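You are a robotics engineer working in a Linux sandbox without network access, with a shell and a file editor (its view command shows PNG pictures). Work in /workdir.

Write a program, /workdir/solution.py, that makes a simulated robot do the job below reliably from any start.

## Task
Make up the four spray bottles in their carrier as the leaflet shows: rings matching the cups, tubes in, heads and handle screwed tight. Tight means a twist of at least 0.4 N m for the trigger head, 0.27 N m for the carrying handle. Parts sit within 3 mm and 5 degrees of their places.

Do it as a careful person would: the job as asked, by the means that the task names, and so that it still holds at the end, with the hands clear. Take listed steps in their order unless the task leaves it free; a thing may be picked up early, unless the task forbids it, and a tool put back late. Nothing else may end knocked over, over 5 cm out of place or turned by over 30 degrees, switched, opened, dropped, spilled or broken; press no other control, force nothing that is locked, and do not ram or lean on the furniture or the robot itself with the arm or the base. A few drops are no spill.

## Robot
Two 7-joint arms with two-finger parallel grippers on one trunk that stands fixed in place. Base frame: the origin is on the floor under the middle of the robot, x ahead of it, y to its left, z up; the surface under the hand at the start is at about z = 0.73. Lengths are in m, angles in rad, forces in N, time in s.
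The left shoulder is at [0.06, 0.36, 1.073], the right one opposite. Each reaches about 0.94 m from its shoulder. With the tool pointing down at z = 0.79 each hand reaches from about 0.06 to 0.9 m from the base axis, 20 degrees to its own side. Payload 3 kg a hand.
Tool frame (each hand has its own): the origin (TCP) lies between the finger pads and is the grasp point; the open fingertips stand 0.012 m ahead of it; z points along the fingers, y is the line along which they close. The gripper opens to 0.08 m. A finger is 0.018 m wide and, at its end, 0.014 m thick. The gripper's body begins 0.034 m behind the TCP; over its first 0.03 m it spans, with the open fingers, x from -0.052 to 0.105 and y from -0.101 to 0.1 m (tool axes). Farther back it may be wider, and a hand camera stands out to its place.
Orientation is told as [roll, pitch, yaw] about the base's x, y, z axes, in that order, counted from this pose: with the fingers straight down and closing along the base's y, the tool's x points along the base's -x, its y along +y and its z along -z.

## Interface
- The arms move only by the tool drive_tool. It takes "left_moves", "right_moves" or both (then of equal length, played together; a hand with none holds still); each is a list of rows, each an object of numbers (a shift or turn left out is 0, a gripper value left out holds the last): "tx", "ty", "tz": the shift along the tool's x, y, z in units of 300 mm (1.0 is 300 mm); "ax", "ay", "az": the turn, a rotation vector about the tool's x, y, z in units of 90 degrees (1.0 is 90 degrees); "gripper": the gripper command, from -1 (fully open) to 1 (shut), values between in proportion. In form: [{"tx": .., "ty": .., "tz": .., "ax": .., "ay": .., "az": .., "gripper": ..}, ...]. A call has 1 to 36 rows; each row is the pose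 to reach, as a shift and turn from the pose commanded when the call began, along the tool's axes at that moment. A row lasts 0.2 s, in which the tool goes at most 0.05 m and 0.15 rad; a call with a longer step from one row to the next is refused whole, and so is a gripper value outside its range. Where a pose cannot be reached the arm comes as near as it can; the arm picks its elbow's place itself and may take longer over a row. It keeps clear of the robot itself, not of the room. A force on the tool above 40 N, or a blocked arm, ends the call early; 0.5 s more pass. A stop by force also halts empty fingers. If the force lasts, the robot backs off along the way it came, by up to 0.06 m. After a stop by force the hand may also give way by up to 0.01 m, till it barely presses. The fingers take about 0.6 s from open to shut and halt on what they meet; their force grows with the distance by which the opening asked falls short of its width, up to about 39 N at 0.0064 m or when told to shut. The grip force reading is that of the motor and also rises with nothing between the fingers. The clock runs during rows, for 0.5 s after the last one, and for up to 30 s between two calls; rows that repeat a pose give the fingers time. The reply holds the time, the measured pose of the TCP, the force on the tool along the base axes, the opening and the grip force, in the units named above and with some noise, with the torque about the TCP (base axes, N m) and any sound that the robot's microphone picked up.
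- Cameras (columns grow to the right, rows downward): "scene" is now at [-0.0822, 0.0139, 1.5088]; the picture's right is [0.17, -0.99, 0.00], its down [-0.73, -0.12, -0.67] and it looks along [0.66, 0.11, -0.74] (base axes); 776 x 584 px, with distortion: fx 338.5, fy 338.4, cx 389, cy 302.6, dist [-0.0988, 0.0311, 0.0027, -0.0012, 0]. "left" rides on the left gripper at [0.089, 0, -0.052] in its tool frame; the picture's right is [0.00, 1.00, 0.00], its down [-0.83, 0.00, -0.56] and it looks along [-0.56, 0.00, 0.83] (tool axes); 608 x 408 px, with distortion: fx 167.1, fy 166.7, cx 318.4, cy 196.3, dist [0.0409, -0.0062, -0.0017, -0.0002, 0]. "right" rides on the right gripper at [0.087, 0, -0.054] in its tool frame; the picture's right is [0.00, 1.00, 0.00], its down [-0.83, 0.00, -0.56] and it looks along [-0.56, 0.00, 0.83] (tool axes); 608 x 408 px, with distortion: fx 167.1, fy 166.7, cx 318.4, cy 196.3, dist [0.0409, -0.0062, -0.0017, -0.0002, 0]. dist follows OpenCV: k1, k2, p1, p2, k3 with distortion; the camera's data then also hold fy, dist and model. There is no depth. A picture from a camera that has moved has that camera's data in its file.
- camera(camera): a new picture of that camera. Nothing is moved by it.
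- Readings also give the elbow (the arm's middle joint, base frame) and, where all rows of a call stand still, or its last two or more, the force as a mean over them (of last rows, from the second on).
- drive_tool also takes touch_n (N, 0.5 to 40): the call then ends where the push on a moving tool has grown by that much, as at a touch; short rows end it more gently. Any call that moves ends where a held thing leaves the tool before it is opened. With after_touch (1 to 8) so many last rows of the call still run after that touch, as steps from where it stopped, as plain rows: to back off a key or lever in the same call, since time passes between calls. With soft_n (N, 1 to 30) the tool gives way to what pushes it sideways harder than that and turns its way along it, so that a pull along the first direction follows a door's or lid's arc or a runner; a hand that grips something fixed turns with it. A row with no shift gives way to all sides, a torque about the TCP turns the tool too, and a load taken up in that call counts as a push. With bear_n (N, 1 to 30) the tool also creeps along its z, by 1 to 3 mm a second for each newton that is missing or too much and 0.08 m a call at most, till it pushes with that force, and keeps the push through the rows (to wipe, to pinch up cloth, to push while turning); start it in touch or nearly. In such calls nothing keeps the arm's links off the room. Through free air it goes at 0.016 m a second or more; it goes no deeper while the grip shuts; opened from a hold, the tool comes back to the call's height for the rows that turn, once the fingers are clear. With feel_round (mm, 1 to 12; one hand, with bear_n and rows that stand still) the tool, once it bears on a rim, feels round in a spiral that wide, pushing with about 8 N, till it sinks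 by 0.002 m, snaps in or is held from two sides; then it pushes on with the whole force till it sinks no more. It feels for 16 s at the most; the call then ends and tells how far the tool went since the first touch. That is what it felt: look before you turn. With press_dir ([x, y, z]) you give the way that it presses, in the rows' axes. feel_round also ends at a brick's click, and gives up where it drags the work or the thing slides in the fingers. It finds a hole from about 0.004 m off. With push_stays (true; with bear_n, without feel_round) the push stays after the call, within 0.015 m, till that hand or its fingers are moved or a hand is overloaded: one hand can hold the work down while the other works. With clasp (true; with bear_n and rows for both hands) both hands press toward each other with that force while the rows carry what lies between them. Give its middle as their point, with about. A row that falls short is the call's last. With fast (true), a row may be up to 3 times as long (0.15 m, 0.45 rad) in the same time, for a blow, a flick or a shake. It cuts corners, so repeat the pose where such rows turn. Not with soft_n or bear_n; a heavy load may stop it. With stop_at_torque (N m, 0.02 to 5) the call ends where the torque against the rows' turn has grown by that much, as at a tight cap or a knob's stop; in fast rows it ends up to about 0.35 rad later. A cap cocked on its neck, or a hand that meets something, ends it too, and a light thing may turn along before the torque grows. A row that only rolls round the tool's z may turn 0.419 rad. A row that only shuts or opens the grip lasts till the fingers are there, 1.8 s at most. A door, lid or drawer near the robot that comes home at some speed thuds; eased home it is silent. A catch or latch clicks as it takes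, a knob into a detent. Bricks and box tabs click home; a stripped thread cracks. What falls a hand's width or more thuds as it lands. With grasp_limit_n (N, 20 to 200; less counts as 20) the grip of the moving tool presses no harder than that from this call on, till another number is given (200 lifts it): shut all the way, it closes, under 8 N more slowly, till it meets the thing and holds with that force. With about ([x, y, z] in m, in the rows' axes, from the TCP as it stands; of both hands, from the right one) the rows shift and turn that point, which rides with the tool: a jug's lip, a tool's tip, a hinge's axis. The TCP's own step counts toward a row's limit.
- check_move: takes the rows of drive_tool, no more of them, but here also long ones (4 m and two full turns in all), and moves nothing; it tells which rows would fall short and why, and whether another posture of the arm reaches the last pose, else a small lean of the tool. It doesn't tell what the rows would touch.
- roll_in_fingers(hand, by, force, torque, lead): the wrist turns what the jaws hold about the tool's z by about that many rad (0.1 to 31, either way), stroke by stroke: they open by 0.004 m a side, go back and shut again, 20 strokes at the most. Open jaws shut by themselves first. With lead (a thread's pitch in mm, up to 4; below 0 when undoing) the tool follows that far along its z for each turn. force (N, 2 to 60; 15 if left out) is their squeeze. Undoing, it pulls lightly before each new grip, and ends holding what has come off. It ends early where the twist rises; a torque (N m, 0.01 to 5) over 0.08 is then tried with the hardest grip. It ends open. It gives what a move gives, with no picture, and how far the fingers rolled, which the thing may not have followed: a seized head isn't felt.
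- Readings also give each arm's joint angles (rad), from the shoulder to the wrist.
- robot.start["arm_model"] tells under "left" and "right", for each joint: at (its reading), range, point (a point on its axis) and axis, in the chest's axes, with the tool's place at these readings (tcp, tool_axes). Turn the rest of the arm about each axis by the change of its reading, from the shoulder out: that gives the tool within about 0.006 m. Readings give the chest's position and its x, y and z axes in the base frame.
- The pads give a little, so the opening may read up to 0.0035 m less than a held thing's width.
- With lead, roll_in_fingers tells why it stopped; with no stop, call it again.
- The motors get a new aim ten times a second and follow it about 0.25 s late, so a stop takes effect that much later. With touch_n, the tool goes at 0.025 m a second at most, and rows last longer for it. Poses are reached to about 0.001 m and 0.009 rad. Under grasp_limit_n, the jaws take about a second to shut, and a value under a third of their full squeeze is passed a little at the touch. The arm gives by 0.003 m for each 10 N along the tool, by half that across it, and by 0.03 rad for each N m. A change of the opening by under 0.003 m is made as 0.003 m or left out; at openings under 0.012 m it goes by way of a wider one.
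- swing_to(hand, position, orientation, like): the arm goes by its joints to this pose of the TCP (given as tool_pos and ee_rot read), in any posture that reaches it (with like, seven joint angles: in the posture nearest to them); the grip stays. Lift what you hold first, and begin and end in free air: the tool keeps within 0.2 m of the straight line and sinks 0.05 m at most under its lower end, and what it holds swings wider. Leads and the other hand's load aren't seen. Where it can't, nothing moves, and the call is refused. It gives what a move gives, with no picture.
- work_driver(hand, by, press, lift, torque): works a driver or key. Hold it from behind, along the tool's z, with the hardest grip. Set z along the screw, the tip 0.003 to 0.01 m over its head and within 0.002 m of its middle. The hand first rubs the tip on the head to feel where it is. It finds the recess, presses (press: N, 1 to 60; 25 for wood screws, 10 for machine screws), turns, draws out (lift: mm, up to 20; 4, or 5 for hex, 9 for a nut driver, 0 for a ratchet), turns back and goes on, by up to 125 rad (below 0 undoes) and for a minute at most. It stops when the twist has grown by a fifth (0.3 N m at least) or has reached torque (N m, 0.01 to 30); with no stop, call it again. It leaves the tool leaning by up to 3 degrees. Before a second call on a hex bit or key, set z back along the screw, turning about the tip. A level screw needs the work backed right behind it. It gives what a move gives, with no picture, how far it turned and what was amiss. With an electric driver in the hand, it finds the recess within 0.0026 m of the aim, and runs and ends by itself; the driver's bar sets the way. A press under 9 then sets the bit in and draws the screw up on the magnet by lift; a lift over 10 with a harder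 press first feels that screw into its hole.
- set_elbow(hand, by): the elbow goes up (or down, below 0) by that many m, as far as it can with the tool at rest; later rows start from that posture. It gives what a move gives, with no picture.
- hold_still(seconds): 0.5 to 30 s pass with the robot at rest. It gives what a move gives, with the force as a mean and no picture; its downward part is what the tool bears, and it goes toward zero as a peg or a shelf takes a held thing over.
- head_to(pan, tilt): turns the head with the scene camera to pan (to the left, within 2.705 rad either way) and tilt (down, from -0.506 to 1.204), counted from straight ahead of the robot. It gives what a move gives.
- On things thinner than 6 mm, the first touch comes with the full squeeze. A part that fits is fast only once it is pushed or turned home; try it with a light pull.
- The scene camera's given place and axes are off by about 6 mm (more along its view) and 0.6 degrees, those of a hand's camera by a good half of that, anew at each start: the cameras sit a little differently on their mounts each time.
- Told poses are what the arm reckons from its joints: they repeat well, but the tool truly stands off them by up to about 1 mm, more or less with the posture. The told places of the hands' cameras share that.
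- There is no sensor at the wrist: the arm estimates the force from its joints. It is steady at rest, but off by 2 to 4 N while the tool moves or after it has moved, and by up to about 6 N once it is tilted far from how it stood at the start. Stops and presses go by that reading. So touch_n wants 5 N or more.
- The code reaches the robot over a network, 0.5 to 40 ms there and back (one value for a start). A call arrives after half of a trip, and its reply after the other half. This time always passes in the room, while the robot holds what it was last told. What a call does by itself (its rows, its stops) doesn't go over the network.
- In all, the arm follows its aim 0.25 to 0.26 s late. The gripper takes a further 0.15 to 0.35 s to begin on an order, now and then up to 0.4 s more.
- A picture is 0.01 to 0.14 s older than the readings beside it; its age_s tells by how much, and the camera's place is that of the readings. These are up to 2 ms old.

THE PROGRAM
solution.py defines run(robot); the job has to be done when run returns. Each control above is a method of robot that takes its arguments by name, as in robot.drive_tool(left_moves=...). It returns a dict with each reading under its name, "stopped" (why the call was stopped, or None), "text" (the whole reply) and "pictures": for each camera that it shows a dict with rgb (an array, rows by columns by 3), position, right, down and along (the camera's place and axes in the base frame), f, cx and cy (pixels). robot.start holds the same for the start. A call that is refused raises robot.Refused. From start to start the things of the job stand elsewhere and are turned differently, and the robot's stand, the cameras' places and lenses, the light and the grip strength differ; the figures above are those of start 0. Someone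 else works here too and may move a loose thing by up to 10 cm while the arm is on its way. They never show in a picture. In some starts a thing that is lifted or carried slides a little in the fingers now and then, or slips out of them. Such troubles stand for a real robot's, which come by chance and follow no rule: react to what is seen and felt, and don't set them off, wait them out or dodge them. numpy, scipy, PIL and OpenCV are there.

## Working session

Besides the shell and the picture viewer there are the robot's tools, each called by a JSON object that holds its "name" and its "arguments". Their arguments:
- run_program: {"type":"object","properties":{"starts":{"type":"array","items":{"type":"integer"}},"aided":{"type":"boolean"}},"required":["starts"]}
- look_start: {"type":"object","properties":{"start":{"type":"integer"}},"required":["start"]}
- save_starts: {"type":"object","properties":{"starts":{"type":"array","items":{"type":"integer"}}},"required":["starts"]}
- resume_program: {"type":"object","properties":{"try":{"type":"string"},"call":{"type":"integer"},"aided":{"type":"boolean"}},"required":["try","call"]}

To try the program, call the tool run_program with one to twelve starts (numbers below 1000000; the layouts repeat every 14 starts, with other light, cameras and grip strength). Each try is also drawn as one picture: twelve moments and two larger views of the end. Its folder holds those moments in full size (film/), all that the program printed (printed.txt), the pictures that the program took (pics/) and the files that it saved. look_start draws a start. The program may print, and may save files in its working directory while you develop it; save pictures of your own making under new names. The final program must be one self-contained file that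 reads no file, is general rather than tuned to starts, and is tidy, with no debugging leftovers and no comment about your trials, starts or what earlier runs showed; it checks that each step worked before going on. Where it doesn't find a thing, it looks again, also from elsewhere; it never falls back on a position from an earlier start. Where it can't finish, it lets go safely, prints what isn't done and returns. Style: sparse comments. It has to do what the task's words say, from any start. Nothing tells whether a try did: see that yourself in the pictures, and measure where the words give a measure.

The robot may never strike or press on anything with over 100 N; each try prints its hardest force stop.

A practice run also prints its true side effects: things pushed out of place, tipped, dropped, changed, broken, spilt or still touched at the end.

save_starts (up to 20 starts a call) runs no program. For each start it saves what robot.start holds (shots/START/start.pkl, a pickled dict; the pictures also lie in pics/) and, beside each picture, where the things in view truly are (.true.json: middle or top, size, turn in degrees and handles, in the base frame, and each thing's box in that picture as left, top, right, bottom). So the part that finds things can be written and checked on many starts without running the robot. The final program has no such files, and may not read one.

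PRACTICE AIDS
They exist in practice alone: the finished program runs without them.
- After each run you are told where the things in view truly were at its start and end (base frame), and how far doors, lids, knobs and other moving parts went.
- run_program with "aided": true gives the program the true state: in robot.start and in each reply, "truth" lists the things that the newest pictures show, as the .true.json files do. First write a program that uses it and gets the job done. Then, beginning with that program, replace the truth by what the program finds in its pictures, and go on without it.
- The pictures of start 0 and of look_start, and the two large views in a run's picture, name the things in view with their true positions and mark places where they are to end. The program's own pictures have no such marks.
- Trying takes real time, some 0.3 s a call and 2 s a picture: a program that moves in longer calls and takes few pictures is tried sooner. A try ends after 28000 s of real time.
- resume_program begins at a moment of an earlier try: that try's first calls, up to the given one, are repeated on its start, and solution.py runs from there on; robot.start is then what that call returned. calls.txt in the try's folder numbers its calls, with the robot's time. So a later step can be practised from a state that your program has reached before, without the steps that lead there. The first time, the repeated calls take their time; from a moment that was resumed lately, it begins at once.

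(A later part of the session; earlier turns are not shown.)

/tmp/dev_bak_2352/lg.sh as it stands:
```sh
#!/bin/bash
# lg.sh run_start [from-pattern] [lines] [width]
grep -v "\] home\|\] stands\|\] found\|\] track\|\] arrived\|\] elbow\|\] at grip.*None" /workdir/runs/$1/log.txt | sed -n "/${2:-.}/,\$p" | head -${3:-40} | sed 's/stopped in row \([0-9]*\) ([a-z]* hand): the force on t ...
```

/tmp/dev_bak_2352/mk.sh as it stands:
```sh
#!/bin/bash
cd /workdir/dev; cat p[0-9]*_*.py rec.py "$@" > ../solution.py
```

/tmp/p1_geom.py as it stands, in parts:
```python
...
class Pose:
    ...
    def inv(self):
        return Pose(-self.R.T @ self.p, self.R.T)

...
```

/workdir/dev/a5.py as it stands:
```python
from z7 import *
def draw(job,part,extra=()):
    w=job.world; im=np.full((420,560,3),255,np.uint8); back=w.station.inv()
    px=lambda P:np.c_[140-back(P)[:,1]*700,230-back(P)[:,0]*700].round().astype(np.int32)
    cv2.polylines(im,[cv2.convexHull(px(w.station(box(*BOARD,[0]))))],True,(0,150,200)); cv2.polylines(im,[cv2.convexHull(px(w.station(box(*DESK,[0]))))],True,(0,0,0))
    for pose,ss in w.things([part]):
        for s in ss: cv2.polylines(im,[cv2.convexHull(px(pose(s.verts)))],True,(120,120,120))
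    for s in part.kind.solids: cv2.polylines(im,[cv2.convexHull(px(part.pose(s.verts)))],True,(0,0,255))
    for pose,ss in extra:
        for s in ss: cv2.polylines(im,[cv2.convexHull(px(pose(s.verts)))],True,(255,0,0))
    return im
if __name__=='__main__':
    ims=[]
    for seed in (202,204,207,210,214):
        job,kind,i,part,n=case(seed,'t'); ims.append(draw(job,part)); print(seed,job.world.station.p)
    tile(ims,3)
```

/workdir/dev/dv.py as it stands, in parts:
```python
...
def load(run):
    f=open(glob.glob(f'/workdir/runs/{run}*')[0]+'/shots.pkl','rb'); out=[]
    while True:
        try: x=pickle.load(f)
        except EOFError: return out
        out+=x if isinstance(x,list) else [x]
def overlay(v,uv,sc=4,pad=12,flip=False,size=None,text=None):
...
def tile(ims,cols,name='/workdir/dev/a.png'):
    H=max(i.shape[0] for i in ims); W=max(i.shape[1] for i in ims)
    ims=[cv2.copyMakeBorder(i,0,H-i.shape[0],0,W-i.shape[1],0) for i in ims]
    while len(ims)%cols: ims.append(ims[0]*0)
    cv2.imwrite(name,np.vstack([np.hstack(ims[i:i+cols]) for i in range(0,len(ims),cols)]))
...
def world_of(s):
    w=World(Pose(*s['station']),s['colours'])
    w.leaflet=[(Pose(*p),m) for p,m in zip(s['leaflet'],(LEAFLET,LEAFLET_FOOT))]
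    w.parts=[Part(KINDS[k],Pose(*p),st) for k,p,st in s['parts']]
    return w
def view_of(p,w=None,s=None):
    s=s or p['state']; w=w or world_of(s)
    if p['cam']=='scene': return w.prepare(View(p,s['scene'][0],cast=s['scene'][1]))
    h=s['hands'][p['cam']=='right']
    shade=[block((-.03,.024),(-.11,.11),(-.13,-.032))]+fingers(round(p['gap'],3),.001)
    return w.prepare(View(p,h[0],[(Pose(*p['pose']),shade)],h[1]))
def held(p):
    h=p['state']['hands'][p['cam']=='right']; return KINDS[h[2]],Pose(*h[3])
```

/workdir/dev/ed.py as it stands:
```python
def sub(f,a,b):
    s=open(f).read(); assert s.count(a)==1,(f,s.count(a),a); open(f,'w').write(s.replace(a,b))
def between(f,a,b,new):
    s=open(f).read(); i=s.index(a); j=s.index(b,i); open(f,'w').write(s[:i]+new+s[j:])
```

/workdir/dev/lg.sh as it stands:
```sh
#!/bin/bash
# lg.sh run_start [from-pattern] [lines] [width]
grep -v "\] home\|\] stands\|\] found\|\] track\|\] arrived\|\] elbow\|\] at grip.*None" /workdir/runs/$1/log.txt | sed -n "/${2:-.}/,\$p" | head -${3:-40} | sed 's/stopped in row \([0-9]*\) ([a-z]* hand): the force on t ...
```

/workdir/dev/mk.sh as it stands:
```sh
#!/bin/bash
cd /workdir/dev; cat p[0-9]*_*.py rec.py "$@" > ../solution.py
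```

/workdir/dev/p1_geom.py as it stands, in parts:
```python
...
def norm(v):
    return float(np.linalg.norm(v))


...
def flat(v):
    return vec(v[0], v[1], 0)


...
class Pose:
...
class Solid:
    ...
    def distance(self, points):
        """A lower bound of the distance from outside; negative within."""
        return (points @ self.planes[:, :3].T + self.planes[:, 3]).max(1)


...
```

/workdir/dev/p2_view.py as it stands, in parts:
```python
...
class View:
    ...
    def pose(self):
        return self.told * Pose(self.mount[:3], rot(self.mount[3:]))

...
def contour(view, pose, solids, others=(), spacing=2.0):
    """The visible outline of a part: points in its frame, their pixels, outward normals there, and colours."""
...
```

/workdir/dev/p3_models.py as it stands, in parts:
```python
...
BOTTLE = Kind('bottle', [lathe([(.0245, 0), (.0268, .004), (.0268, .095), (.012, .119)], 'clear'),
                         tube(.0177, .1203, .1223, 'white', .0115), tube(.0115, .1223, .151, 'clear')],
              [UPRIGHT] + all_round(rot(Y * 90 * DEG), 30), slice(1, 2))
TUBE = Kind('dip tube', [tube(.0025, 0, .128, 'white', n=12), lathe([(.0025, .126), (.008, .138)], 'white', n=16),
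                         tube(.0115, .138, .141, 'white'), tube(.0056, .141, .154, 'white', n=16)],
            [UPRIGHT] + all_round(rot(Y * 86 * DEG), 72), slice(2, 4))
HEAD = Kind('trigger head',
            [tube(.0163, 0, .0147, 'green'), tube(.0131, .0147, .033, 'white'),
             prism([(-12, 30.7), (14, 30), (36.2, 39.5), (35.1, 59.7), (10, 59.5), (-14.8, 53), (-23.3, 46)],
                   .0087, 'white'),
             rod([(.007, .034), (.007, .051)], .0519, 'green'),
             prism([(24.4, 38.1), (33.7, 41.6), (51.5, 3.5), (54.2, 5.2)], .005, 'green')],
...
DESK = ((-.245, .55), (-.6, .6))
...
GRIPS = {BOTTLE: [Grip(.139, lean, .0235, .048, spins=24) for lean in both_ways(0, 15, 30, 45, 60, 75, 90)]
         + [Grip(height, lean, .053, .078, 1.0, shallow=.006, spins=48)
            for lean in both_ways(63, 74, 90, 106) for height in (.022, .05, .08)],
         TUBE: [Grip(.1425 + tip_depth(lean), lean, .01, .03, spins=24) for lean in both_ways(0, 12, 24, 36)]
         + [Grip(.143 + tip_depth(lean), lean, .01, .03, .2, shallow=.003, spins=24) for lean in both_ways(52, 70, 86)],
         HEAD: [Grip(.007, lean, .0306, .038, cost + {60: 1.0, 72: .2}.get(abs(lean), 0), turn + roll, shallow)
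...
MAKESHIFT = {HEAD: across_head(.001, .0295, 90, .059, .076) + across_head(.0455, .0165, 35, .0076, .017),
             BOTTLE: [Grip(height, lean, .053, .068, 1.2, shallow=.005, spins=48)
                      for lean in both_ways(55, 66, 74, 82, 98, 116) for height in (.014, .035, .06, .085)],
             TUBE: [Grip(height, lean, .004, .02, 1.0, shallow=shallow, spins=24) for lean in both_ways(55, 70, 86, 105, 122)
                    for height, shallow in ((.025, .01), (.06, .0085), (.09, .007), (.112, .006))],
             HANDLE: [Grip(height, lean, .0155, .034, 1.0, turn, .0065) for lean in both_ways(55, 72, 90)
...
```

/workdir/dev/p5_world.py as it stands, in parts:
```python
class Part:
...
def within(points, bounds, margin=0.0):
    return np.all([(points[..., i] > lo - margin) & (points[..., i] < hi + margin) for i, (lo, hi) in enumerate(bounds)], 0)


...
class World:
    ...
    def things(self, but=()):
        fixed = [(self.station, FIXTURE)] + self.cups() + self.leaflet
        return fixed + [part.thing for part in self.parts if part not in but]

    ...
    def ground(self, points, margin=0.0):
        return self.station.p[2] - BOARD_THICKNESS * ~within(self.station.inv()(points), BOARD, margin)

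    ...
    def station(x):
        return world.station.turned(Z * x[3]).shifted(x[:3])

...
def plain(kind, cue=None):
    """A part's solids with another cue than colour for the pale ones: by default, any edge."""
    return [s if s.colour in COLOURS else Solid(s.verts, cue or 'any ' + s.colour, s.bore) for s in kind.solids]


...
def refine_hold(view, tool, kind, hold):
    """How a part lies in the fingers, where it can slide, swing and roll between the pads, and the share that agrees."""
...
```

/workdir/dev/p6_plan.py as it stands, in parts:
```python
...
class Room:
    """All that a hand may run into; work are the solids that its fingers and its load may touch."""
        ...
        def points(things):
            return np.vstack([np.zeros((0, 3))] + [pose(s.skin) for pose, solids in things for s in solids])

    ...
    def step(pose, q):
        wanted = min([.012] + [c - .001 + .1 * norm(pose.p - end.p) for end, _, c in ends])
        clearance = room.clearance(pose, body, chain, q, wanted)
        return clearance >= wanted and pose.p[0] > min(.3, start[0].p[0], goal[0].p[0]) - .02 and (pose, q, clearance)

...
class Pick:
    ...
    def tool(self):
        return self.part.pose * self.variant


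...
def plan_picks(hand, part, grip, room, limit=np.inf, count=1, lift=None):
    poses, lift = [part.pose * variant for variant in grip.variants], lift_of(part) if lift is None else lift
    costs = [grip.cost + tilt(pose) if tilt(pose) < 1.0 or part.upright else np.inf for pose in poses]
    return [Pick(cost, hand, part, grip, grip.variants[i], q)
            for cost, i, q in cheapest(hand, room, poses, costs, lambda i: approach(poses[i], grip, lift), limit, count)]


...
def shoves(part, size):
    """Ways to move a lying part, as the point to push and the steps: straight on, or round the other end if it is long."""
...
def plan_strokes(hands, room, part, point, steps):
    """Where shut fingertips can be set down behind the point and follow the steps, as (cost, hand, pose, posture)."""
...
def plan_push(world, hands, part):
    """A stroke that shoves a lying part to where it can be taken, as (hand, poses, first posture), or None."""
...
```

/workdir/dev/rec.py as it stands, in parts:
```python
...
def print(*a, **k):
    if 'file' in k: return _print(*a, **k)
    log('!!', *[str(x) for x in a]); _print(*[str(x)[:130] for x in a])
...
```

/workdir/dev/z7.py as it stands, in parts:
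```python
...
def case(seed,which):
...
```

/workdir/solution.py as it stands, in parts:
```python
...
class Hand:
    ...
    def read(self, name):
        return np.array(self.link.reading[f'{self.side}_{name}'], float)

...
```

```bash
cd /workdir/dev; cat > a7.py <<'E'
from a5 import *
def pick_for(world,hands,part):
    there=Room(world,[part.thing]); kind=part.kind
    return next((pick for grip in GRIPS[kind]+MAKESHIFT.get(kind,[]) for hand in hands for pick in plan_picks(hand,part,grip,there)),None)
def options(world,hands,part,size):
    skin, room = part.pose(part.kind.skin[::3]), Room(world, but=[part])
    near = [(pose.inv(), s) for pose, solids in world.things([part]) for s in solids if norm(pose(s.middle) - part.middle) < s.radius + .3]
    depth=lambda points: max([0, (world.ground(points) - points[:, 2]).max()] + [-s.distance(back(points)).min() for back, s in near])
    for k,(point,steps) in enumerate(shoves(part,size)):
        if depth(np.vstack([step(skin) for step in steps])) >= depth(skin) + .009: continue
        st=plan_strokes(hands,room,part,point,steps)
        if st:
            after=copy(world); moved=Part(part.kind,steps[-1]*part.pose); after.parts=[moved if p is part else p for p in world.parts]
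            yield k,after,moved
for seed in eval(sys.argv[1]):
    job,kind,i,part,n=case(seed,'t'); world=job.world; hands=job.hands; world.care=.4
    bare=copy(world); bare.parts=[p for p in world.parts if p.kind is not HEAD]
    t=time.time()
    print(seed,'no heads: pick',bool(pick_for(bare,hands,part)),'push',bool(plan_push(bare,hands,part)),'%.0fs'%(time.time()-t),flush=True)
    for size in (.5,1):
        for k,after,moved in options(world,hands,part,size):
            t=time.time(); print('   ',size,k,'pick',bool(pick_for(after,hands,moved)),'push',bool(plan_push(after,hands,moved)),'%.0fs'%(time.time()-t),flush=True)
E
(timeout 550 python3 a7.py 202, > s2.txt 2>&1 &); timeout 550 python3 a7.py 204,207 > s3.txt 2>&1; cat s2.txt s3.txt
```

```text
202 no heads: pick False push True 14s
    0.5 3 pick False push False 21s
    0.5 4 pick True push False 19s
    0.5 6 pick False push True 16s
    0.5 7 pick False push True 12s
    0.5 8 pick True push False 24s
    0.5 9 pick True push False 24s
204 no heads: pick False push False 17s
    0.5 6 pick False push True 8s
    0.5 14 pick False push False 21s
    1 6 pick False push False 12s
207 no heads: pick False push False 22s
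    0.5 0 pick True push True 8s
    0.5 13 pick False push False 19s
    1 13 pick False push False 20s
```

```bash
cd /workdir/dev; cat > e3.py <<'E'
from ed import *
between('p6_plan.py',"def plan_push(","SWEEP = ",'''def plan_push(world, hands, part, more=1):
    """A stroke that shoves a lying part to where it can be taken, or from where so many more strokes can.

    Gives (hand, poses, first posture), or None."""
    kind, skin, room, beginnings = part.kind, part.pose(part.kind.skin[::3]), Room(world, but=[part]), []
    near = [(pose.inv(), s) for pose, solids in world.things([part]) for s in solids
            if norm(pose(s.middle) - part.middle) < s.radius + .3]

    def depth(points):
        return max([0, (world.ground(points) - points[:, 2]).max()] + [-s.distance(back(points)).min() for back, s in near])

    for size in (1, .5, 2, 3):
        plans = []
        for point, steps in shoves(part, size):
            free = (within(world.station.inv()(steps[-1](skin)), DESK, -.02).all()
                    and depth(np.vstack([step(skin) for step in steps])) < depth(skin) + .009)
            strokes = free and plan_strokes(hands, room, part, point, steps)
            if not strokes:
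                continue
            cost, hand, start, q = min(strokes, key=lambda stroke: stroke[0])
            plan, moved, after = (hand, [step * start for step in steps], q), Part(kind, steps[-1] * part.pose), copy(world)
            after.parts = [moved if other is part else other for other in world.parts]
            there = Room(after, [moved.thing])
            pick = next((pick for grip in GRIPS[kind] + MAKESHIFT.get(kind, []) for taker in hands
                         for pick in plan_picks(taker, moved, grip, there)), None)
            plans += [(cost + pick.cost, plan)] if pick else []
            beginnings.append((plan, after, moved))
        if plans:
            return min(plans, key=lambda plan: plan[0])[1]
    return next((plan for plan, after, moved in beginnings if more and plan_push(after, hands, moved, more - 1)), None)


''')
E
python3 e3.py; (timeout 570 python3 z7.py t "[202,207]+list(range(220,235))" > s2.txt 2>&1 &); timeout 570 python3 z7.py t "[204]+list(range(240,255))" > s3.txt 2>&1; cat s2.txt s3.txt
```

```text
   t 220 L 11 cup 3 [ 0.15 -0.21] [ 0.2 -1. ] no hand can take one
   t 226 L 12 cup 2 [ 0.04 -0.13] [-1.  0.] no hand can take one
    0.5 15 pick True push False 24s
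    1 6 pick False push False 32s
   t 204 L 10 cup 2 [ 0.06 -0.19] [-0.5 -0.9] the right hand finds no way
   t 240 L 12 cup 2 [ 0.03 -0.12] [ 1.  -0.1] no hand can take one
   t 244 L 13 cup 0 [ 0.03 -0.18] [0.9 0.5] no hand can take one
   t 252 L 11 cup 2 [ 0.13 -0.21] [0.1 1. ] no hand can take one
t 12 of 16 pushes 10 486s
```

```bash
cd /workdir/dev; pgrep -af "z7|a7" ; cat s2.txt | tr -d '\0' | cut -c1-120; grep -n "def plan_push" -A34 p6_plan.py | head -50
```

```text
   t 220 L 11 cup 3 [ 0.15 -0.21] [ 0.2 -1. ] no hand can take one
   t 226 L 12 cup 2 [ 0.04 -0.13] [-1.  0.] no hand can take one
   t 232 L 9 cup 2 [ 0.07 -0.15] [-0.7 -0.7] no hand can take one
t 14 of 17 pushes 10 535s
    0.5 15 pick True push False 24s
    1 6 pick False push False 32s
380:def plan_push(world, hands, part, more=1):
381-    """A stroke that shoves a lying part to where it can be taken, or from where so many more strokes can.
382-
383-    Gives (hand, poses, first posture), or None."""
384-    kind, skin, room, beginnings = part.kind, part.pose(part.kind.skin[::3]), Room(world, but=[part]), []
385-    near = [(pose.inv(), s) for pose, solids in world.things([part]) for s in solids
386-            if norm(pose(s.middle) - part.middle) < s.radius + .3]
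387-
388-    def depth(points):
389-        return max([0, (world.ground(points) - points[:, 2]).max()] + [-s.distance(back(points)).min() for back, s in near])
390-
391-    for size in (1, .5, 2, 3):
392-        plans = []
393-        for point, steps in shoves(part, size):
394-            free = (within(world.station.inv()(steps[-1](skin)), DESK, -.02).all()
395-                    and depth(np.vstack([step(skin) for step in steps])) < depth(skin) + .009)
396-            strokes = free and plan_strokes(hands, room, part, point, steps)
397-            if not strokes:
398-                continue
399-            cost, hand, start, q = min(strokes, key=lambda stroke: stroke[0])
400-            plan, moved, after = (hand, [step * start for step in steps], q), Part(kind, steps[-1] * part.pose), copy(world)
401-            after.parts = [moved if other is part else other for other in world.parts]
402-            there = Room(after, [moved.thing])
403-            pick = next((pick for grip in GRIPS[kind] + MAKESHIFT.get(kind, []) for taker in hands
404-                         for pick in plan_picks(taker, moved, grip, there)), None)
405-            plans += [(cost + pick.cost, plan)] if pick else []
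406-            beginnings.append((plan, after, moved))
407-        if plans:
408-            return min(plans, key=lambda plan: plan[0])[1]
409-    return next((plan for plan, after, moved in beginnings if more and plan_push(after, hands, moved, more - 1)), None)
410-
411-
412-SWEEP = 10 * DEG
413-
414-
```

```bash
cd /workdir/dev; python3 final.py; ./mk.sh x0.py; python3 -c "import ast;ast.parse(open('/workdir/solution.py').read())"
```

```text
unused global run
2358 lines False
```

{"name": "run_program", "arguments": {"starts": [112,115,119,121,125]}}

```text
start 112: the program ran to its end; ended at 1681 s after 929 calls; force stops 0; side effects: none; picture: runs/034_start112/film.png
truly, at the start (base frame, m): clear bottle middle [0.498, 0.268, 0.816], turned 179.0 degrees; red neck ring middle [0.423, 0.433, 0.747], turned 9.0 degrees; dip tube middle [0.731, -0.143, 0.818], turned -90.0 degrees; clear bottle middle [0.422, 0.209, 0.816], turned 177.0 degrees; blue neck ring middle [0.501, 0.149, 0.747], turned -127.0 degrees; dip tube middle [0.73, -0.197, 0.818], turned -90.0 degrees; clear bottle middle [0.71, 0.24, 0.816], turned -90.0 degrees; yellow neck ring middle [0.449, 0.359, 0.747], turned 85.0 degrees; dip tube middle [0.729, -0.252, 0.818], turned -90.0 degrees; clear bottle middle [0.869, 0.319, 0.756], turned -97.0 degrees; green neck ring middle [0.612, 0.324, 0.747], turned -129.0 degrees; dip tube middle [0.73, -0.308, 0.818], turned -90.0 degrees; trigger head middle [0.44, -0.088, 0.754], turned 53.0 degrees; trigger head middle [0.539, -0.265, 0.754], turned 69.0 degrees; trigger head middle [0.525, -0.088, 0.754], turned 158.0 degrees; trigger head middle [0.426, -0.205, 0.753], turned 106.0 degrees
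truly, at the end (base frame, m): clear bottle middle [0.693, 0.004, 0.822], turned 79.0 degrees; red neck ring middle [0.589, 0.11, 0.874], turned -153.0 degrees; dip tube middle [0.694, 0.11, 0.836], turned -114.0 degrees; clear bottle middle [0.589, 0.004, 0.822], turned 122.0 degrees; blue neck ring middle [0.694, 0.109, 0.874], turned -166.0 degrees; dip tube middle [0.589, 0.11, 0.836], turned -172.0 degrees; clear bottle middle [0.694, 0.109, 0.822], turned -143.0 degrees; yellow neck ring middle [0.59, 0.004, 0.874], turned -34.0 degrees; dip tube middle [0.694, 0.004, 0.836], turned -163.0 degrees; clear bottle middle [0.589, 0.11, 0.822], turned -58.0 degrees; green neck ring middle [0.694, 0.004, 0.874], turned 131.0 degrees; dip tube middle [0.588, 0.004, 0.836], turned -120.0 degrees; trigger head middle [0.694, 0.125, 0.915], turned -90.0 degrees; trigger head middle [0.694, -0.012, 0.915], turned 91.0 degrees; trigger head middle [0.589, -0.011, 0.915], turned 89.0 degrees; trigger head middle [0.589, 0.125, 0.915], turned -91.0 degrees
fit: bottle at the red cup: the bottle is not where it should be
done

start 115: the program ran to its end; ended at 2790 s after 1607 calls; force stops 0; side effects: none; picture: runs/034_start115/film.png
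truly, at the start (base frame, m): clear bottle middle [0.523, 0.058, 0.816], turned -59.0 degrees; red neck ring middle [0.737, 0.156, 0.747], turned -134.0 degrees; dip tube middle [0.831, -0.243, 0.818], turned -90.0 degrees; clear bottle middle [0.763, 0.281, 0.816], turned 81.0 degrees; blue neck ring middle [0.512, 0.237, 0.744], turned 27.0 degrees; dip tube middle [0.83, -0.297, 0.818], turned -90.0 degrees; clear bottle middle [0.824, 0.1, 0.816], turned -123.0 degrees; yellow neck ring middle [0.666, 0.357, 0.747], turned -58.0 degrees; dip tube middle [0.83, -0.352, 0.818], turned -90.0 degrees; clear bottle middle [0.906, 0.245, 0.805], turned 5.0 degrees; green neck ring middle [0.663, 0.282, 0.747], turned 43.0 degrees; dip tube middle [0.83, -0.408, 0.818], turned -90.0 degrees; trigger head middle [0.552, -0.095, 0.754], turned -93.0 degrees; trigger head middle [0.662, -0.45, 0.754], turned -117.0 degrees; trigger head middle [0.538, -0.425, 0.754], turned 0.0 degrees; trigger head middle [0.753, -0.333, 0.754], turned 34.0 degrees
truly, at the end (base frame, m): clear bottle middle [0.794, -0.099, 0.822], turned -134.0 degrees; red neck ring middle [0.688, 0.008, 0.874], turned 144.0 degrees; dip tube middle [0.793, 0.008, 0.836], turned 170.0 degrees; clear bottle middle [0.688, -0.095, 0.822], turned 121.0 degrees; blue neck ring middle [0.792, 0.008, 0.874], turned 23.0 degrees; dip tube middle [0.793, -0.098, 0.836], turned -151.0 degrees; clear bottle middle [0.792, 0.008, 0.822], turned 153.0 degrees; yellow neck ring middle [0.689, -0.096, 0.874], turned 116.0 degrees; dip tube middle [0.689, 0.008, 0.836], turned 129.0 degrees; clear bottle middle [0.689, 0.008, 0.822], turned 92.0 degrees; green neck ring middle [0.794, -0.099, 0.874], turned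 -151.0 degrees; dip tube middle [0.689, -0.095, 0.836], turned 84.0 degrees; trigger head middle [0.793, 0.024, 0.915], turned -90.0 degrees; trigger head middle [0.688, -0.111, 0.915], turned 90.0 degrees; trigger head middle [0.794, -0.114, 0.915], turned 89.0 degrees; trigger head middle [0.689, 0.023, 0.915], turned -91.0 degrees
fit: green ring at the green cup: the green ring does not go into its place
fit: yellow ring at the yellow cup: the yellow ring slipped out of the fingers
fit: trigger head at the blue cup: the trigger head can not be put in place as it is held
fit: trigger head at the blue cup: the trigger head can not be put in place as it is held
fit: trigger head at the blue cup: the trigger head can not be put in place as it is held
fit: trigger head at the blue cup: the trigger head can not be put in place as it is held
fit: trigger head at the blue cup: the trigger head can not be put in place as it is held
fit: trigger head at the blue cup: the trigger head can not be put in place as it is held
fit: trigger head at the red cup: the trigger head slipped out of the fingers
fit: trigger head at the yellow cup: the trigger head does not go into its place
fit: handle: the handle slipped out of the fingers
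done

start 119: the program ran to its end; ended at 1645 s after 894 calls; force stops 0; side effects: none; picture: runs/034_start119/film.png
truly, at the start (base frame, m): clear bottle middle [0.364, 0.361, 0.816], turned 170.0 degrees; red neck ring middle [0.33, 0.17, 0.747], turned 108.0 degrees; dip tube middle [0.631, -0.143, 0.818], turned -90.0 degrees; clear bottle middle [0.489, 0.23, 0.816], turned -41.0 degrees; blue neck ring middle [0.484, 0.421, 0.747], turned -44.0 degrees; dip tube middle [0.63, -0.197, 0.818], turned -90.0 degrees; clear bottle middle [0.61, 0.24, 0.816], turned -90.0 degrees; yellow neck ring middle [0.414, 0.5, 0.743], turned -97.0 degrees; dip tube middle [0.631, -0.253, 0.818], turned -90.0 degrees; clear bottle middle [0.774, 0.374, 0.757], turned 87.0 degrees; green neck ring middle [0.406, 0.075, 0.747], turned -91.0 degrees; dip tube middle [0.63, -0.308, 0.818], turned -90.0 degrees; trigger head middle [0.333, -0.002, 0.753], turned -83.0 degrees; trigger head middle [0.348, -0.112, 0.754], turned 49.0 degrees; trigger head middle [0.479, -0.142, 0.754], turned -20.0 degrees; trigger head middle [0.501, -0.4, 0.748], turned -177.0 degrees
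truly, at the end (base frame, m): clear bottle middle [0.488, 0.002, 0.822], turned 73.0 degrees; red neck ring middle [0.491, 0.108, 0.874], turned 16.0 degrees; dip tube middle [0.593, 0.108, 0.836], turned -115.0 degrees; clear bottle middle [0.593, 0.109, 0.822], turned -96.0 degrees; blue neck ring middle [0.592, 0.109, 0.874], turned -128.0 degrees; dip tube middle [0.593, 0.003, 0.836], turned -170.0 degrees; clear bottle middle [0.593, 0.003, 0.822], turned 147.0 degrees; yellow neck ring middle [0.488, 0.003, 0.874], turned 48.0 degrees; dip tube middle [0.491, 0.109, 0.836], turned -156.0 degrees; clear bottle middle [0.49, 0.109, 0.822], turned -47.0 degrees; green neck ring middle [0.593, 0.003, 0.874], turned -122.0 degrees; dip tube middle [0.488, 0.003, 0.836], turned -116.0 degrees; trigger head middle [0.488, -0.013, 0.915], turned 89.0 degrees; trigger head middle [0.593, 0.124, 0.915], turned -90.0 degrees; trigger head middle [0.491, 0.124, 0.915], turned -90.0 degrees; trigger head middle [0.593, -0.013, 0.915], turned 89.0 degrees
done

start 121: the program ran to its end; ended at 1667 s after 913 calls; force stops 0; side effects: none; picture: runs/034_start121/film.png
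truly, at the start (base frame, m): clear bottle middle [0.539, 0.312, 0.816], turned -77.0 degrees; red neck ring middle [0.552, 0.053, 0.747], turned 102.0 degrees; dip tube middle [0.681, -0.293, 0.818], turned -90.0 degrees; clear bottle middle [0.413, 0.136, 0.816], turned 113.0 degrees; blue neck ring middle [0.431, -0.01, 0.747], turned -112.0 degrees; dip tube middle [0.68, -0.347, 0.818], turned -90.0 degrees; clear bottle middle [0.681, 0.364, 0.805], turned -116.0 degrees; yellow neck ring middle [0.361, 0.295, 0.744], turned 25.0 degrees; dip tube middle [0.679, -0.401, 0.818], turned -90.0 degrees; clear bottle middle [0.684, 0.198, 0.816], turned 134.0 degrees; green neck ring middle [0.392, -0.087, 0.747], turned -21.0 degrees; dip tube middle [0.681, -0.458, 0.818], turned -90.0 degrees; trigger head middle [0.581, -0.248, 0.754], turned 11.0 degrees; trigger head middle [0.551, -0.345, 0.757], turned -167.0 degrees; trigger head middle [0.406, -0.495, 0.754], turned 116.0 degrees; trigger head middle [0.435, -0.299, 0.757], turned 127.0 degrees
truly, at the end (base frame, m): clear bottle middle [0.537, -0.144, 0.822], turned -130.0 degrees; red neck ring middle [0.536, -0.041, 0.874], turned 37.0 degrees; dip tube middle [0.641, -0.041, 0.836], turned -117.0 degrees; clear bottle middle [0.644, -0.146, 0.822], turned -20.0 degrees; blue neck ring middle [0.641, -0.04, 0.874], turned -124.0 degrees; dip tube middle [0.644, -0.145, 0.836], turned -180.0 degrees; clear bottle middle [0.536, -0.041, 0.822], turned 164.0 degrees; yellow neck ring middle [0.538, -0.145, 0.874], turned -140.0 degrees; dip tube middle [0.536, -0.041, 0.836], turned 176.0 degrees; clear bottle middle [0.641, -0.04, 0.822], turned 55.0 degrees; green neck ring middle [0.645,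 -0.146, 0.874], turned -107.0 degrees; dip tube middle [0.537, -0.144, 0.836], turned -103.0 degrees; trigger head middle [0.644, -0.162, 0.915], turned 89.0 degrees; trigger head middle [0.537, -0.16, 0.915], turned 90.0 degrees; trigger head middle [0.536, -0.026, 0.915], turned -91.0 degrees; trigger head middle [0.641, -0.024, 0.915], turned -90.0 degrees
fit: blue ring at the blue cup: the blue ring slipped out of the fingers
done

start 125: the program ran to its end; ended at 1693 s after 910 calls; force stops 0; side effects: none; picture: runs/034_start125/film.png
truly, at the start (base frame, m): clear bottle middle [0.696, 0.383, 0.816], turned -65.0 degrees; red neck ring middle [0.544, 0.294, 0.747], turned -36.0 degrees; dip tube middle [0.831, -0.193, 0.818], turned -90.0 degrees; clear bottle middle [0.623, 0.544, 0.757], turned -5.0 degrees; blue neck ring middle [0.51, -0.138, 0.744], turned -17.0 degrees; dip tube middle [0.83, -0.247, 0.818], turned -90.0 degrees; clear bottle middle [0.822, 0.166, 0.816], turned 78.0 degrees; yellow neck ring middle [0.706, 0.154, 0.747], turned -67.0 degrees; dip tube middle [0.829, -0.302, 0.818], turned -90.0 degrees; clear bottle middle [0.834, 0.33, 0.816], turned 108.0 degrees; green neck ring middle [0.557, -0.04, 0.747], turned 53.0 degrees; dip tube middle [0.83, -0.358, 0.818], turned -90.0 degrees; trigger head middle [0.539, 0.027, 0.754], turned 15.0 degrees; trigger head middle [0.71, -0.14, 0.754], turned 77.0 degrees; trigger head middle [0.527, -0.279, 0.758], turned -126.0 degrees; trigger head middle [0.536, -0.376, 0.754], turned -150.0 degrees
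truly, at the end (base frame, m): clear bottle middle [0.793, 0.058, 0.822], turned 148.0 degrees; red neck ring middle [0.688, 0.057, 0.874], turned 163.0 degrees; clear bottle middle [0.688, 0.058, 0.822], turned 80.0 degrees; blue neck ring middle [0.794, 0.059, 0.874], turned 13.0 degrees; dip tube middle [0.794, -0.05, 0.836], turned -154.0 degrees; clear bottle middle [0.794, -0.049, 0.822], turned 18.0 degrees; yellow neck ring middle [0.687, -0.049, 0.874], turned -136.0 degrees; dip tube middle [0.686, -0.047, 0.836], turned -96.0 degrees; clear bottle middle [0.687, -0.048, 0.822], turned 131.0 degrees; green neck ring middle [0.794, -0.05, 0.874], turned -116.0 degrees; dip tube middle [0.689, 0.058, 0.836], turned 166.0 degrees; trigger head middle [0.794, -0.065, 0.915], turned 90.0 degrees; trigger head middle [0.687, -0.063, 0.915], turned 90.0 degrees; trigger head middle [0.688, 0.073, 0.915], turned -90.0 degrees; trigger head middle [0.793, 0.074, 0.915], turned -90.0 degrees; carrying handle middle [0.74, 0.005, 0.884], turned -61.0 degrees
done
```

```bash
cd /workdir; dev/lg.sh 034_start115 "fit green ring" 75 140 | grep -v "route\|room\|gap" | head -60
```

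```text
p33 t243] === step 5 fit green ring 1 cpu 22 wall 319
p33 t243] pick green ring left [.6639 .2826 .7472] -30 .0405 1.7461 1.0
p34 t248] confirm green ring [.6647 .2829 .747 ] [ .0008 .0003 -.0002] [ .0592 -.5798 .7346] 1.0
p35 t260] hold green ring [-.001 .0003 .002 ] [-.0143 2.7787 -.1264] .8514
p35 t260] marks [ .0011 .0013 -.0002] .8161
p35 t266] insert .027 [ .0003 -.0003 .027 ] [.1 . . ] touch 8
p36 t270] hold green ring [-.0005 .0001 .0003] [ .0817 .0725 -.0711] .9077
p36 t270] marks [ .0017 .0012 -. ] .814
p36 t274] insert .0268 [ .0007 -.0005 .0268] [-1.5 .4 -1.1] touch 8
p36 t280] insert .0274 [.0001 .0011 .0274] [-1. -.9 -1.2] touch 7
p36 t284] insert .0275 [ .0008 -.001 .0275] [-.3 .6 -1.2] touch 8
p36 t288] insert .0276 [.0003 .0003 .0276] [2.5 1.1 .8] touch 7
p36 t292] insert .0271 [.0001 .0002 .0271] [ 1.2 .7 -1.4] touch 8
p36 t297] insert .0271 [.0009 .0005 .0271] [-.6 .2 -1.3] touch 8
p36 t303] insert .0269 [.0002 .0003 .0269] [-.5 -.1 -.2] touch 8
p37 t306] hold green ring [-.0004 .0001 .0007] [ .0617 -.1592 -.0615] .9231
p37 t306] marks [ .0013 .0014 -. ] .8
p37 t311] insert .0267 [ .0009 -.001 .0267] [-.9 1.3 -.4] touch 8
p37 t317] insert .0046 [ .0006 -.0006 .0046] [-1.7 -.7 -2. ] touch 14
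p37 t321] insert .0324 [ .0001 -.0003 .0324] [-1.4 -.2 -1.8] touch 6
p37 t325] insert .0323 [ .0004 -.0011 .0323] [.8 . .1] touch 7
p37 t328] insert .032 [ .0006 -.0001 .032 ] [-.3 .9 -.7] touch 7
p37 t333] insert .0318 [-.0003 -.0001 .0318] [-.9 1.9 -1.3] touch 7
p37 t338] insert .032 [.0001 . .032 ] [ 1.2 1.3 -1.2] touch 7
p37 t341] insert .032 [ .0002 -.0002 .032 ] [ .5 -.9 -1.1] touch 6
p37 t346] insert .0322 [ . -.0005 .0322] [-1.1 -.8 -.1] touch 7
p37 t351] insert .0311 [-.0001 -.0008 .0311] [-.7 -.6 -3.2] touch 7
p37 t353] !! fit: green ring at the green cup: the green ring does not go into its place
p38 t357] hold green ring [.0032 .0006 .0025] [-.1713 -2.3352 -.0643] .8267
p45 t383] === step 6 fit green ring 1 cpu 32 wall 546
p45 t383] pick green ring left [.6611 .282 .7475] 30 .0405 1.0754 1.0
p46 t394] confirm green ring [.6619 .282 .7479] [ .0008 -. .0005] [ .034 .085 -.7456] .7967
p47 t408] hold green ring [-.0024 .0004 .0015] [-.0793 -.6246 -.1733] .7852
p47 t408] marks [.0017 .0002 . ] .95
p47 t415] insert -.0021 [ .0005 -.0003 -.0021] [ .9 .7 -1.6] touch 19
p48 t418] confirm green ring [ .7953 -.0986 .8735] [ .001 -.0001 -.0004] [-.2475 -.213 .3445] .8673
p48 t418] === step 7 fit red ring 2 cpu 33 wall 586
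p48 t418] pick red ring left [.7367 .1562 .7475] 0 .0405 .7309 1.0
p49 t423] confirm red ring [.7372 .1554 .747 ] [ .0005 -.0008 -.0005] [ 1.4998 -1.8752 .254 ] .9643
p50 t435] hold red ring [-.0022 .0009 .0001] [-.1582 .2203 -.0234] .7549
p50 t435] marks [-.0014 -.0006 .0001] .9615
p50 t443] insert -.0005 [ .0008 -.0004 -.0005] [-.7 1.3 .9] touch 16
p51 t446] confirm red ring [.6883 .0077 .8737] [-.0016 -.0002 . ] [-.3201 -.8132 -.347 ] .8298
p51 t446] === step 8 fit yellow ring 3 cpu 34 wall 630
p51 t446] pick yellow ring left [.6668 .3575 .7478] 0 .0405 .4848 1.0
p52 t451] confirm yellow ring [.6672 .3579 .7475] [ .0004 .0004 -.0003] [ .2608 -.2542 -2.3311] .9469
```

```bash
cd /workdir; dev/lg.sh 034_start115 "fit trigger head 0" 170 140 | grep -v "route\|room\|gap\|marks" | head -95
```

```text
p74 t637] === step 14 fit trigger head 0 cpu 49 wall 876
p74 t637] pick trigger head left [ .5513 -.0945 .7548] -72 .0306 1.8537 1.0
p75 t650] confirm trigger head [ .5522 -.0953 .754 ] [ .001 -.0008 -.0008] [ .5995 -.7599 .323 ] .8609
p76 t667] hold trigger head [-.001 .001 -.0004] [-1.8633 -.3499 -.9619] .8681
p76 t674] insert .0072 [ .0002 -. .0072] [ .8 2.2 -2.8] touch 12
p76 t677] !! fit: trigger head at the blue cup: the trigger head can not be put in place as it is held
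p77 t686] hold trigger head [ .0015 -.0002 -.0007] [-2.3084 6.1417 -.2061] .9778
p78 t687] hold trigger head [-.0004 .0002 -.0003] [-.0098 .6527 -.0329] .8444
p85 t717] === step 15 fit trigger head 0 cpu 75 wall 1015
p85 t717] pick trigger head left [ .5518 -.094 .7546] 72 .0306 1.913 1.0
p86 t745] confirm trigger head [ .5538 -.0934 .7539] [ .002 .0006 -.0006] [ .0474 -.1499 -.4158] .8613
p87 t761] hold trigger head [ .0005 -.0005 -.0018] [-2.4009 -1.3807 .668 ] .7228
p87 t766] insert .009 [-. -.0001 .009 ] [ 1.2 .5 -5.1] touch 11
p87 t769] !! fit: trigger head at the blue cup: the trigger head can not be put in place as it is held
p88 t777] hold trigger head [-.0002 .001 -.0001] [ .2716 -.2884 .5173] .7111
p95 t806] === step 16 fit trigger head 0 cpu 102 wall 1165
p95 t806] pick trigger head left [ .5513 -.0946 .7544] -72 .0306 3.0231 1.0
p96 t837] confirm trigger head [ .552 -.0955 .7538] [ .0007 -.0009 -.0006] [ .5713 -1.4084 .014 ] .8512
p97 t853] hold trigger head [-.001 .001 .0007] [-3.1103 -.964 -1.2785] .8191
p97 t861] insert .0069 [ .0003 -.0003 .0069] [ 1.3 -.4 -1.3] touch 12
p97 t863] !! fit: trigger head at the blue cup: the trigger head can not be put in place as it is held
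p98 t872] hold trigger head [ .0009 -.0005 -.0005] [ .7826 -.0709 .7298] .9468
p105 t902] === step 17 fit trigger head 0 cpu 131 wall 1303
p105 t902] pick trigger head left [ .5513 -.095 .7545] 72 .0306 3.0843 1.0
p106 t933] confirm trigger head [ .5537 -.0943 .7538] [ .0024 .0007 -.0007] [-.3149 -.8828 -.2644] .8117
p107 t951] hold trigger head [ .0017 -.0001 -.0019] [-2.5068 -1.0032 1.0493] .7361
p107 t956] insert .0113 [ .0004 -.0001 .0113] [ 1.9 1.3 -1.8] touch 10
p107 t959] !! fit: trigger head at the blue cup: the trigger head can not be put in place as it is held
p108 t968] hold trigger head [-.0003 .0007 .0002] [ .1682 -.2779 .4812] .7306
p115 t994] === step 18 fit trigger head 0 cpu 160 wall 1422
p115 t994] pick trigger head left [ .5516 -.0948 .7544] -72 .0306 4.2351 1.0
p116 t1029] confirm trigger head [ .5528 -.0959 .7541] [ .0012 -.0011 -.0003] [ .7302 -.711 -.0062] .8645
p117 t1045] hold trigger head [-.0016 .001 -.0011] [-2.4095 -.2434 -.9793] .8667
p117 t1051] insert .0073 [.0001 .0002 .0073] [-.2 .9 -2.4] touch 12
p117 t1053] !! fit: trigger head at the blue cup: the trigger head can not be put in place as it is held
p118 t1062] hold trigger head [ .001 -.0004 -.0002] [.0001 4.0053 .3274] .9318
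p119 t1064] hold trigger head [-.0003 . -. ] [-.2787 .285 -.1102] .8764
p126 t1094] === step 19 fit trigger head 0 cpu 186 wall 1555
p126 t1094] pick trigger head left [ .552 -.0942 .7546] 72 .0306 4.288 1.0
p127 t1121] confirm trigger head [ .5551 -.0935 .7536] [ .0031 .0007 -.001 ] [ .0187 -.0668 -.4838] .7975
p128 t1137] hold trigger head [ .0016 -.0001 -.0027] [-1.649 -.1712 .7377] .7463
p128 t1142] insert .0102 [ .0005 -.0007 .0102] [ .5 -.2 -3.4] touch 10
p128 t1145] !! fit: trigger head at the blue cup: the trigger head can not be put in place as it is held
p129 t1154] hold trigger head [-.0007 .0006 .0002] [-.043 -2.5201 .9964] .7296
p136 t1182] === step 20 fit trigger head 0 cpu 214 wall 1676
p136 t1182] pick trigger head left [ .5528 -.0947 .7543] -72 .0306 5.3975 1.0
p137 t1214] confirm trigger head [ .5533 -.096 .7539] [ .0005 -.0013 -.0004] [ .6501 -1.3961 .3518] .85
p138 t1232] hold trigger head [-.0012 .0011 -.0003] [ .2991 .6592 -.5259] .8444
p138 t1239] insert .0079 [ .0005 -.0005 .0079] [ .6 .8 -2. ] touch 12
p139 t1243] hold trigger head [ .0006 .0005 -.0004] [-.0328 -.609 -.1828] .8462
p139 t1249] insert .0075 [ .0008 -. .0075] [ 1.8 .7 -2.8] touch 11
p139 t1255] insert .0074 [.0001 .0001 .0074] [ 1.9 -.6 -1.8] touch 11
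p139 t1260] insert .0075 [ .0002 -.0005 .0075] [ 1.2 -.5 -.9] touch 10
p139 t1266] insert .0012 [-.0001 -.0003 .0012] [ .6 -1.5 -2.5] touch 16
p140 t1270] confirm trigger head [.7798 .006 .9206] [.0001 .0014 .0003] [ .0555 -.0694 -.486 ] .6491
p140 t1270] === step 21 run_down trigger head 0 cpu 219 wall 1826
p140 t1270] turn grip left -24 -110.0 30.0
p141 t1280] confirm trigger head [.7785 .0067 .9211] [-.0013 .0007 .0005] [ .0349 -.0109 -.4779] .6457
p141 t1291] stroke 140.0 .0012 [-.5 -.2 4.1] [-.5 .18 -.15] .0175
p141 t1301] stroke 280.0 .0021 [-.5 -4.8 4.2] [-.15 .08 .01] .0175
p141 t1311] stroke 420.0 .0028 [-.9 -2.7 5.1] [-.16 .35 -.16] .0175
p141 t1320] stroke 560.0 .0037 [-.8 -.3 4.8] [-.39 .33 -.15] .0175
p141 t1330] stroke 700.0 .0049 [-1.8 . 5.3] [-.46 .21 -.05] .0175
p141 t1340] stroke 840.0 .0051 [-.8 -2.5 6.2] [-.1 .26 -.18] .0175
p141 t1344] === step 22 tighten trigger head 0 cpu 220 wall 2075
p141 t1344] tighten left -68 84.6865 -120.0 -24
p141 t1344] turn grip left -24 .0 140.0
p142 t1352] confirm trigger head [.7964 .0264 .9144] [.0013 .0005 .0001] [-.0727 -.1233 -.2868] .7857
p142 t1365] turn grip right -24 -80.0 50.0
```

```bash
cd /workdir/dev; grep calibrated ../runs/034_start115/log.txt; cat > a1.py <<'E'
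from dv import *
S=load('034_start115')
ims=[]
for i in (34,36,37,75,86,137):
    p=S[i]; w=world_of(p['state']); v=view_of(p,w)
    kind,hold=held(p); tool=Pose(*p['pose'])
    h,ag=refine_hold(v,tool,kind,hold)
    uv=[contour(v,tool*h,plain(kind))[1]]
    near=[q for q in w.parts if q.state=='fitted' and norm(flat(q.pose.p-tool.p))<.07]
    uv+=[np.vstack([contour(v,q.pose,plain(q.kind)[1:] if q.kind is BOTTLE else plain(q.kind)[2:] if q.kind is TUBE else q.kind.solids)[1] for q in near])] if near else []
    ims.append(overlay(v,uv,size=520,pad=14,text=str(i)))
    print(i,tool.p,tool.z,tool.R[:,0],(tool*h).p,(tool*h).z,[(q.kind.name,q.pose.p) for q in near])
tile(ims,3)
E
python3 a1.py
```

```text
[15 p4 t23] calibrated left [ 0.0021 -0.0012  0.0008 -0.001   0.0011  0.0007] [ 0.7405 -0.0447  0.7399] 0.8756
[24 p7 t41] calibrated right [ 0.0014 -0.0018 -0.0055  0.0013 -0.0017  0.0038] [ 0.7394 -0.0445  0.7405] 0.8561
34 [ 0.7794 -0.0904  0.9534] [ 0.434  -0.2525 -0.8648] [-0.7475  0.435  -0.5021] [ 0.7812 -0.0911  0.9355] [ 0.0403 -0.0224  0.9989] [('bottle', array([ 0.7919, -0.0986,  0.7469]))]
36 [ 0.7749 -0.0894  0.954 ] [ 0.4646 -0.2728 -0.8424] [-0.7264  0.4266 -0.5388] [ 0.7785 -0.091   0.9359] [0.0035 0.0029 1.    ] [('bottle', array([ 0.7919, -0.0986,  0.7469]))]
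37 [0.6458 0.2834 0.8158] [ 0.5347  0.0065 -0.845 ] [-0.845   0.0118 -0.5346] [0.6483 0.2847 0.7939] [-0.0343 -0.0093  0.9994] []
75 [0.7858 0.0441 0.943 ] [ 0.2413 -0.9194 -0.3106] [-0.0798  0.3002 -0.9505] [0.788  0.0399 0.9356] [0.0054 0.0061 1.    ] [('bottle', array([0.7919, 0.0106, 0.7464])), ('blue ring', array([0.7925, 0.0108, 0.8667])), ('dip tube', array([0.7945, 0.0114, 0.7585]))]
86 [0.7861 0.0439 0.9429] [ 0.2437 -0.9181 -0.3125] [ 0.0789 -0.3024  0.9499] [0.7874 0.041  0.9353] [ 0.0072 -0.0268  0.9996] [('bottle', array([0.7919, 0.0106, 0.7464])), ('blue ring', array([0.7925, 0.0108, 0.8667])), ('dip tube', array([0.7945, 0.0114, 0.7585]))]
137 [0.7863 0.0443 0.9425] [ 0.2419 -0.9193 -0.3106] [-0.0762  0.3011 -0.9505] [0.7886 0.0399 0.9352] [ 0.0106 -0.0108  0.9999] [('bottle', array([0.7919, 0.0106, 0.7464])), ('blue ring', array([0.7925, 0.0108, 0.8667])), ('dip tube', array([0.7945, 0.0114, 0.7585]))]
```

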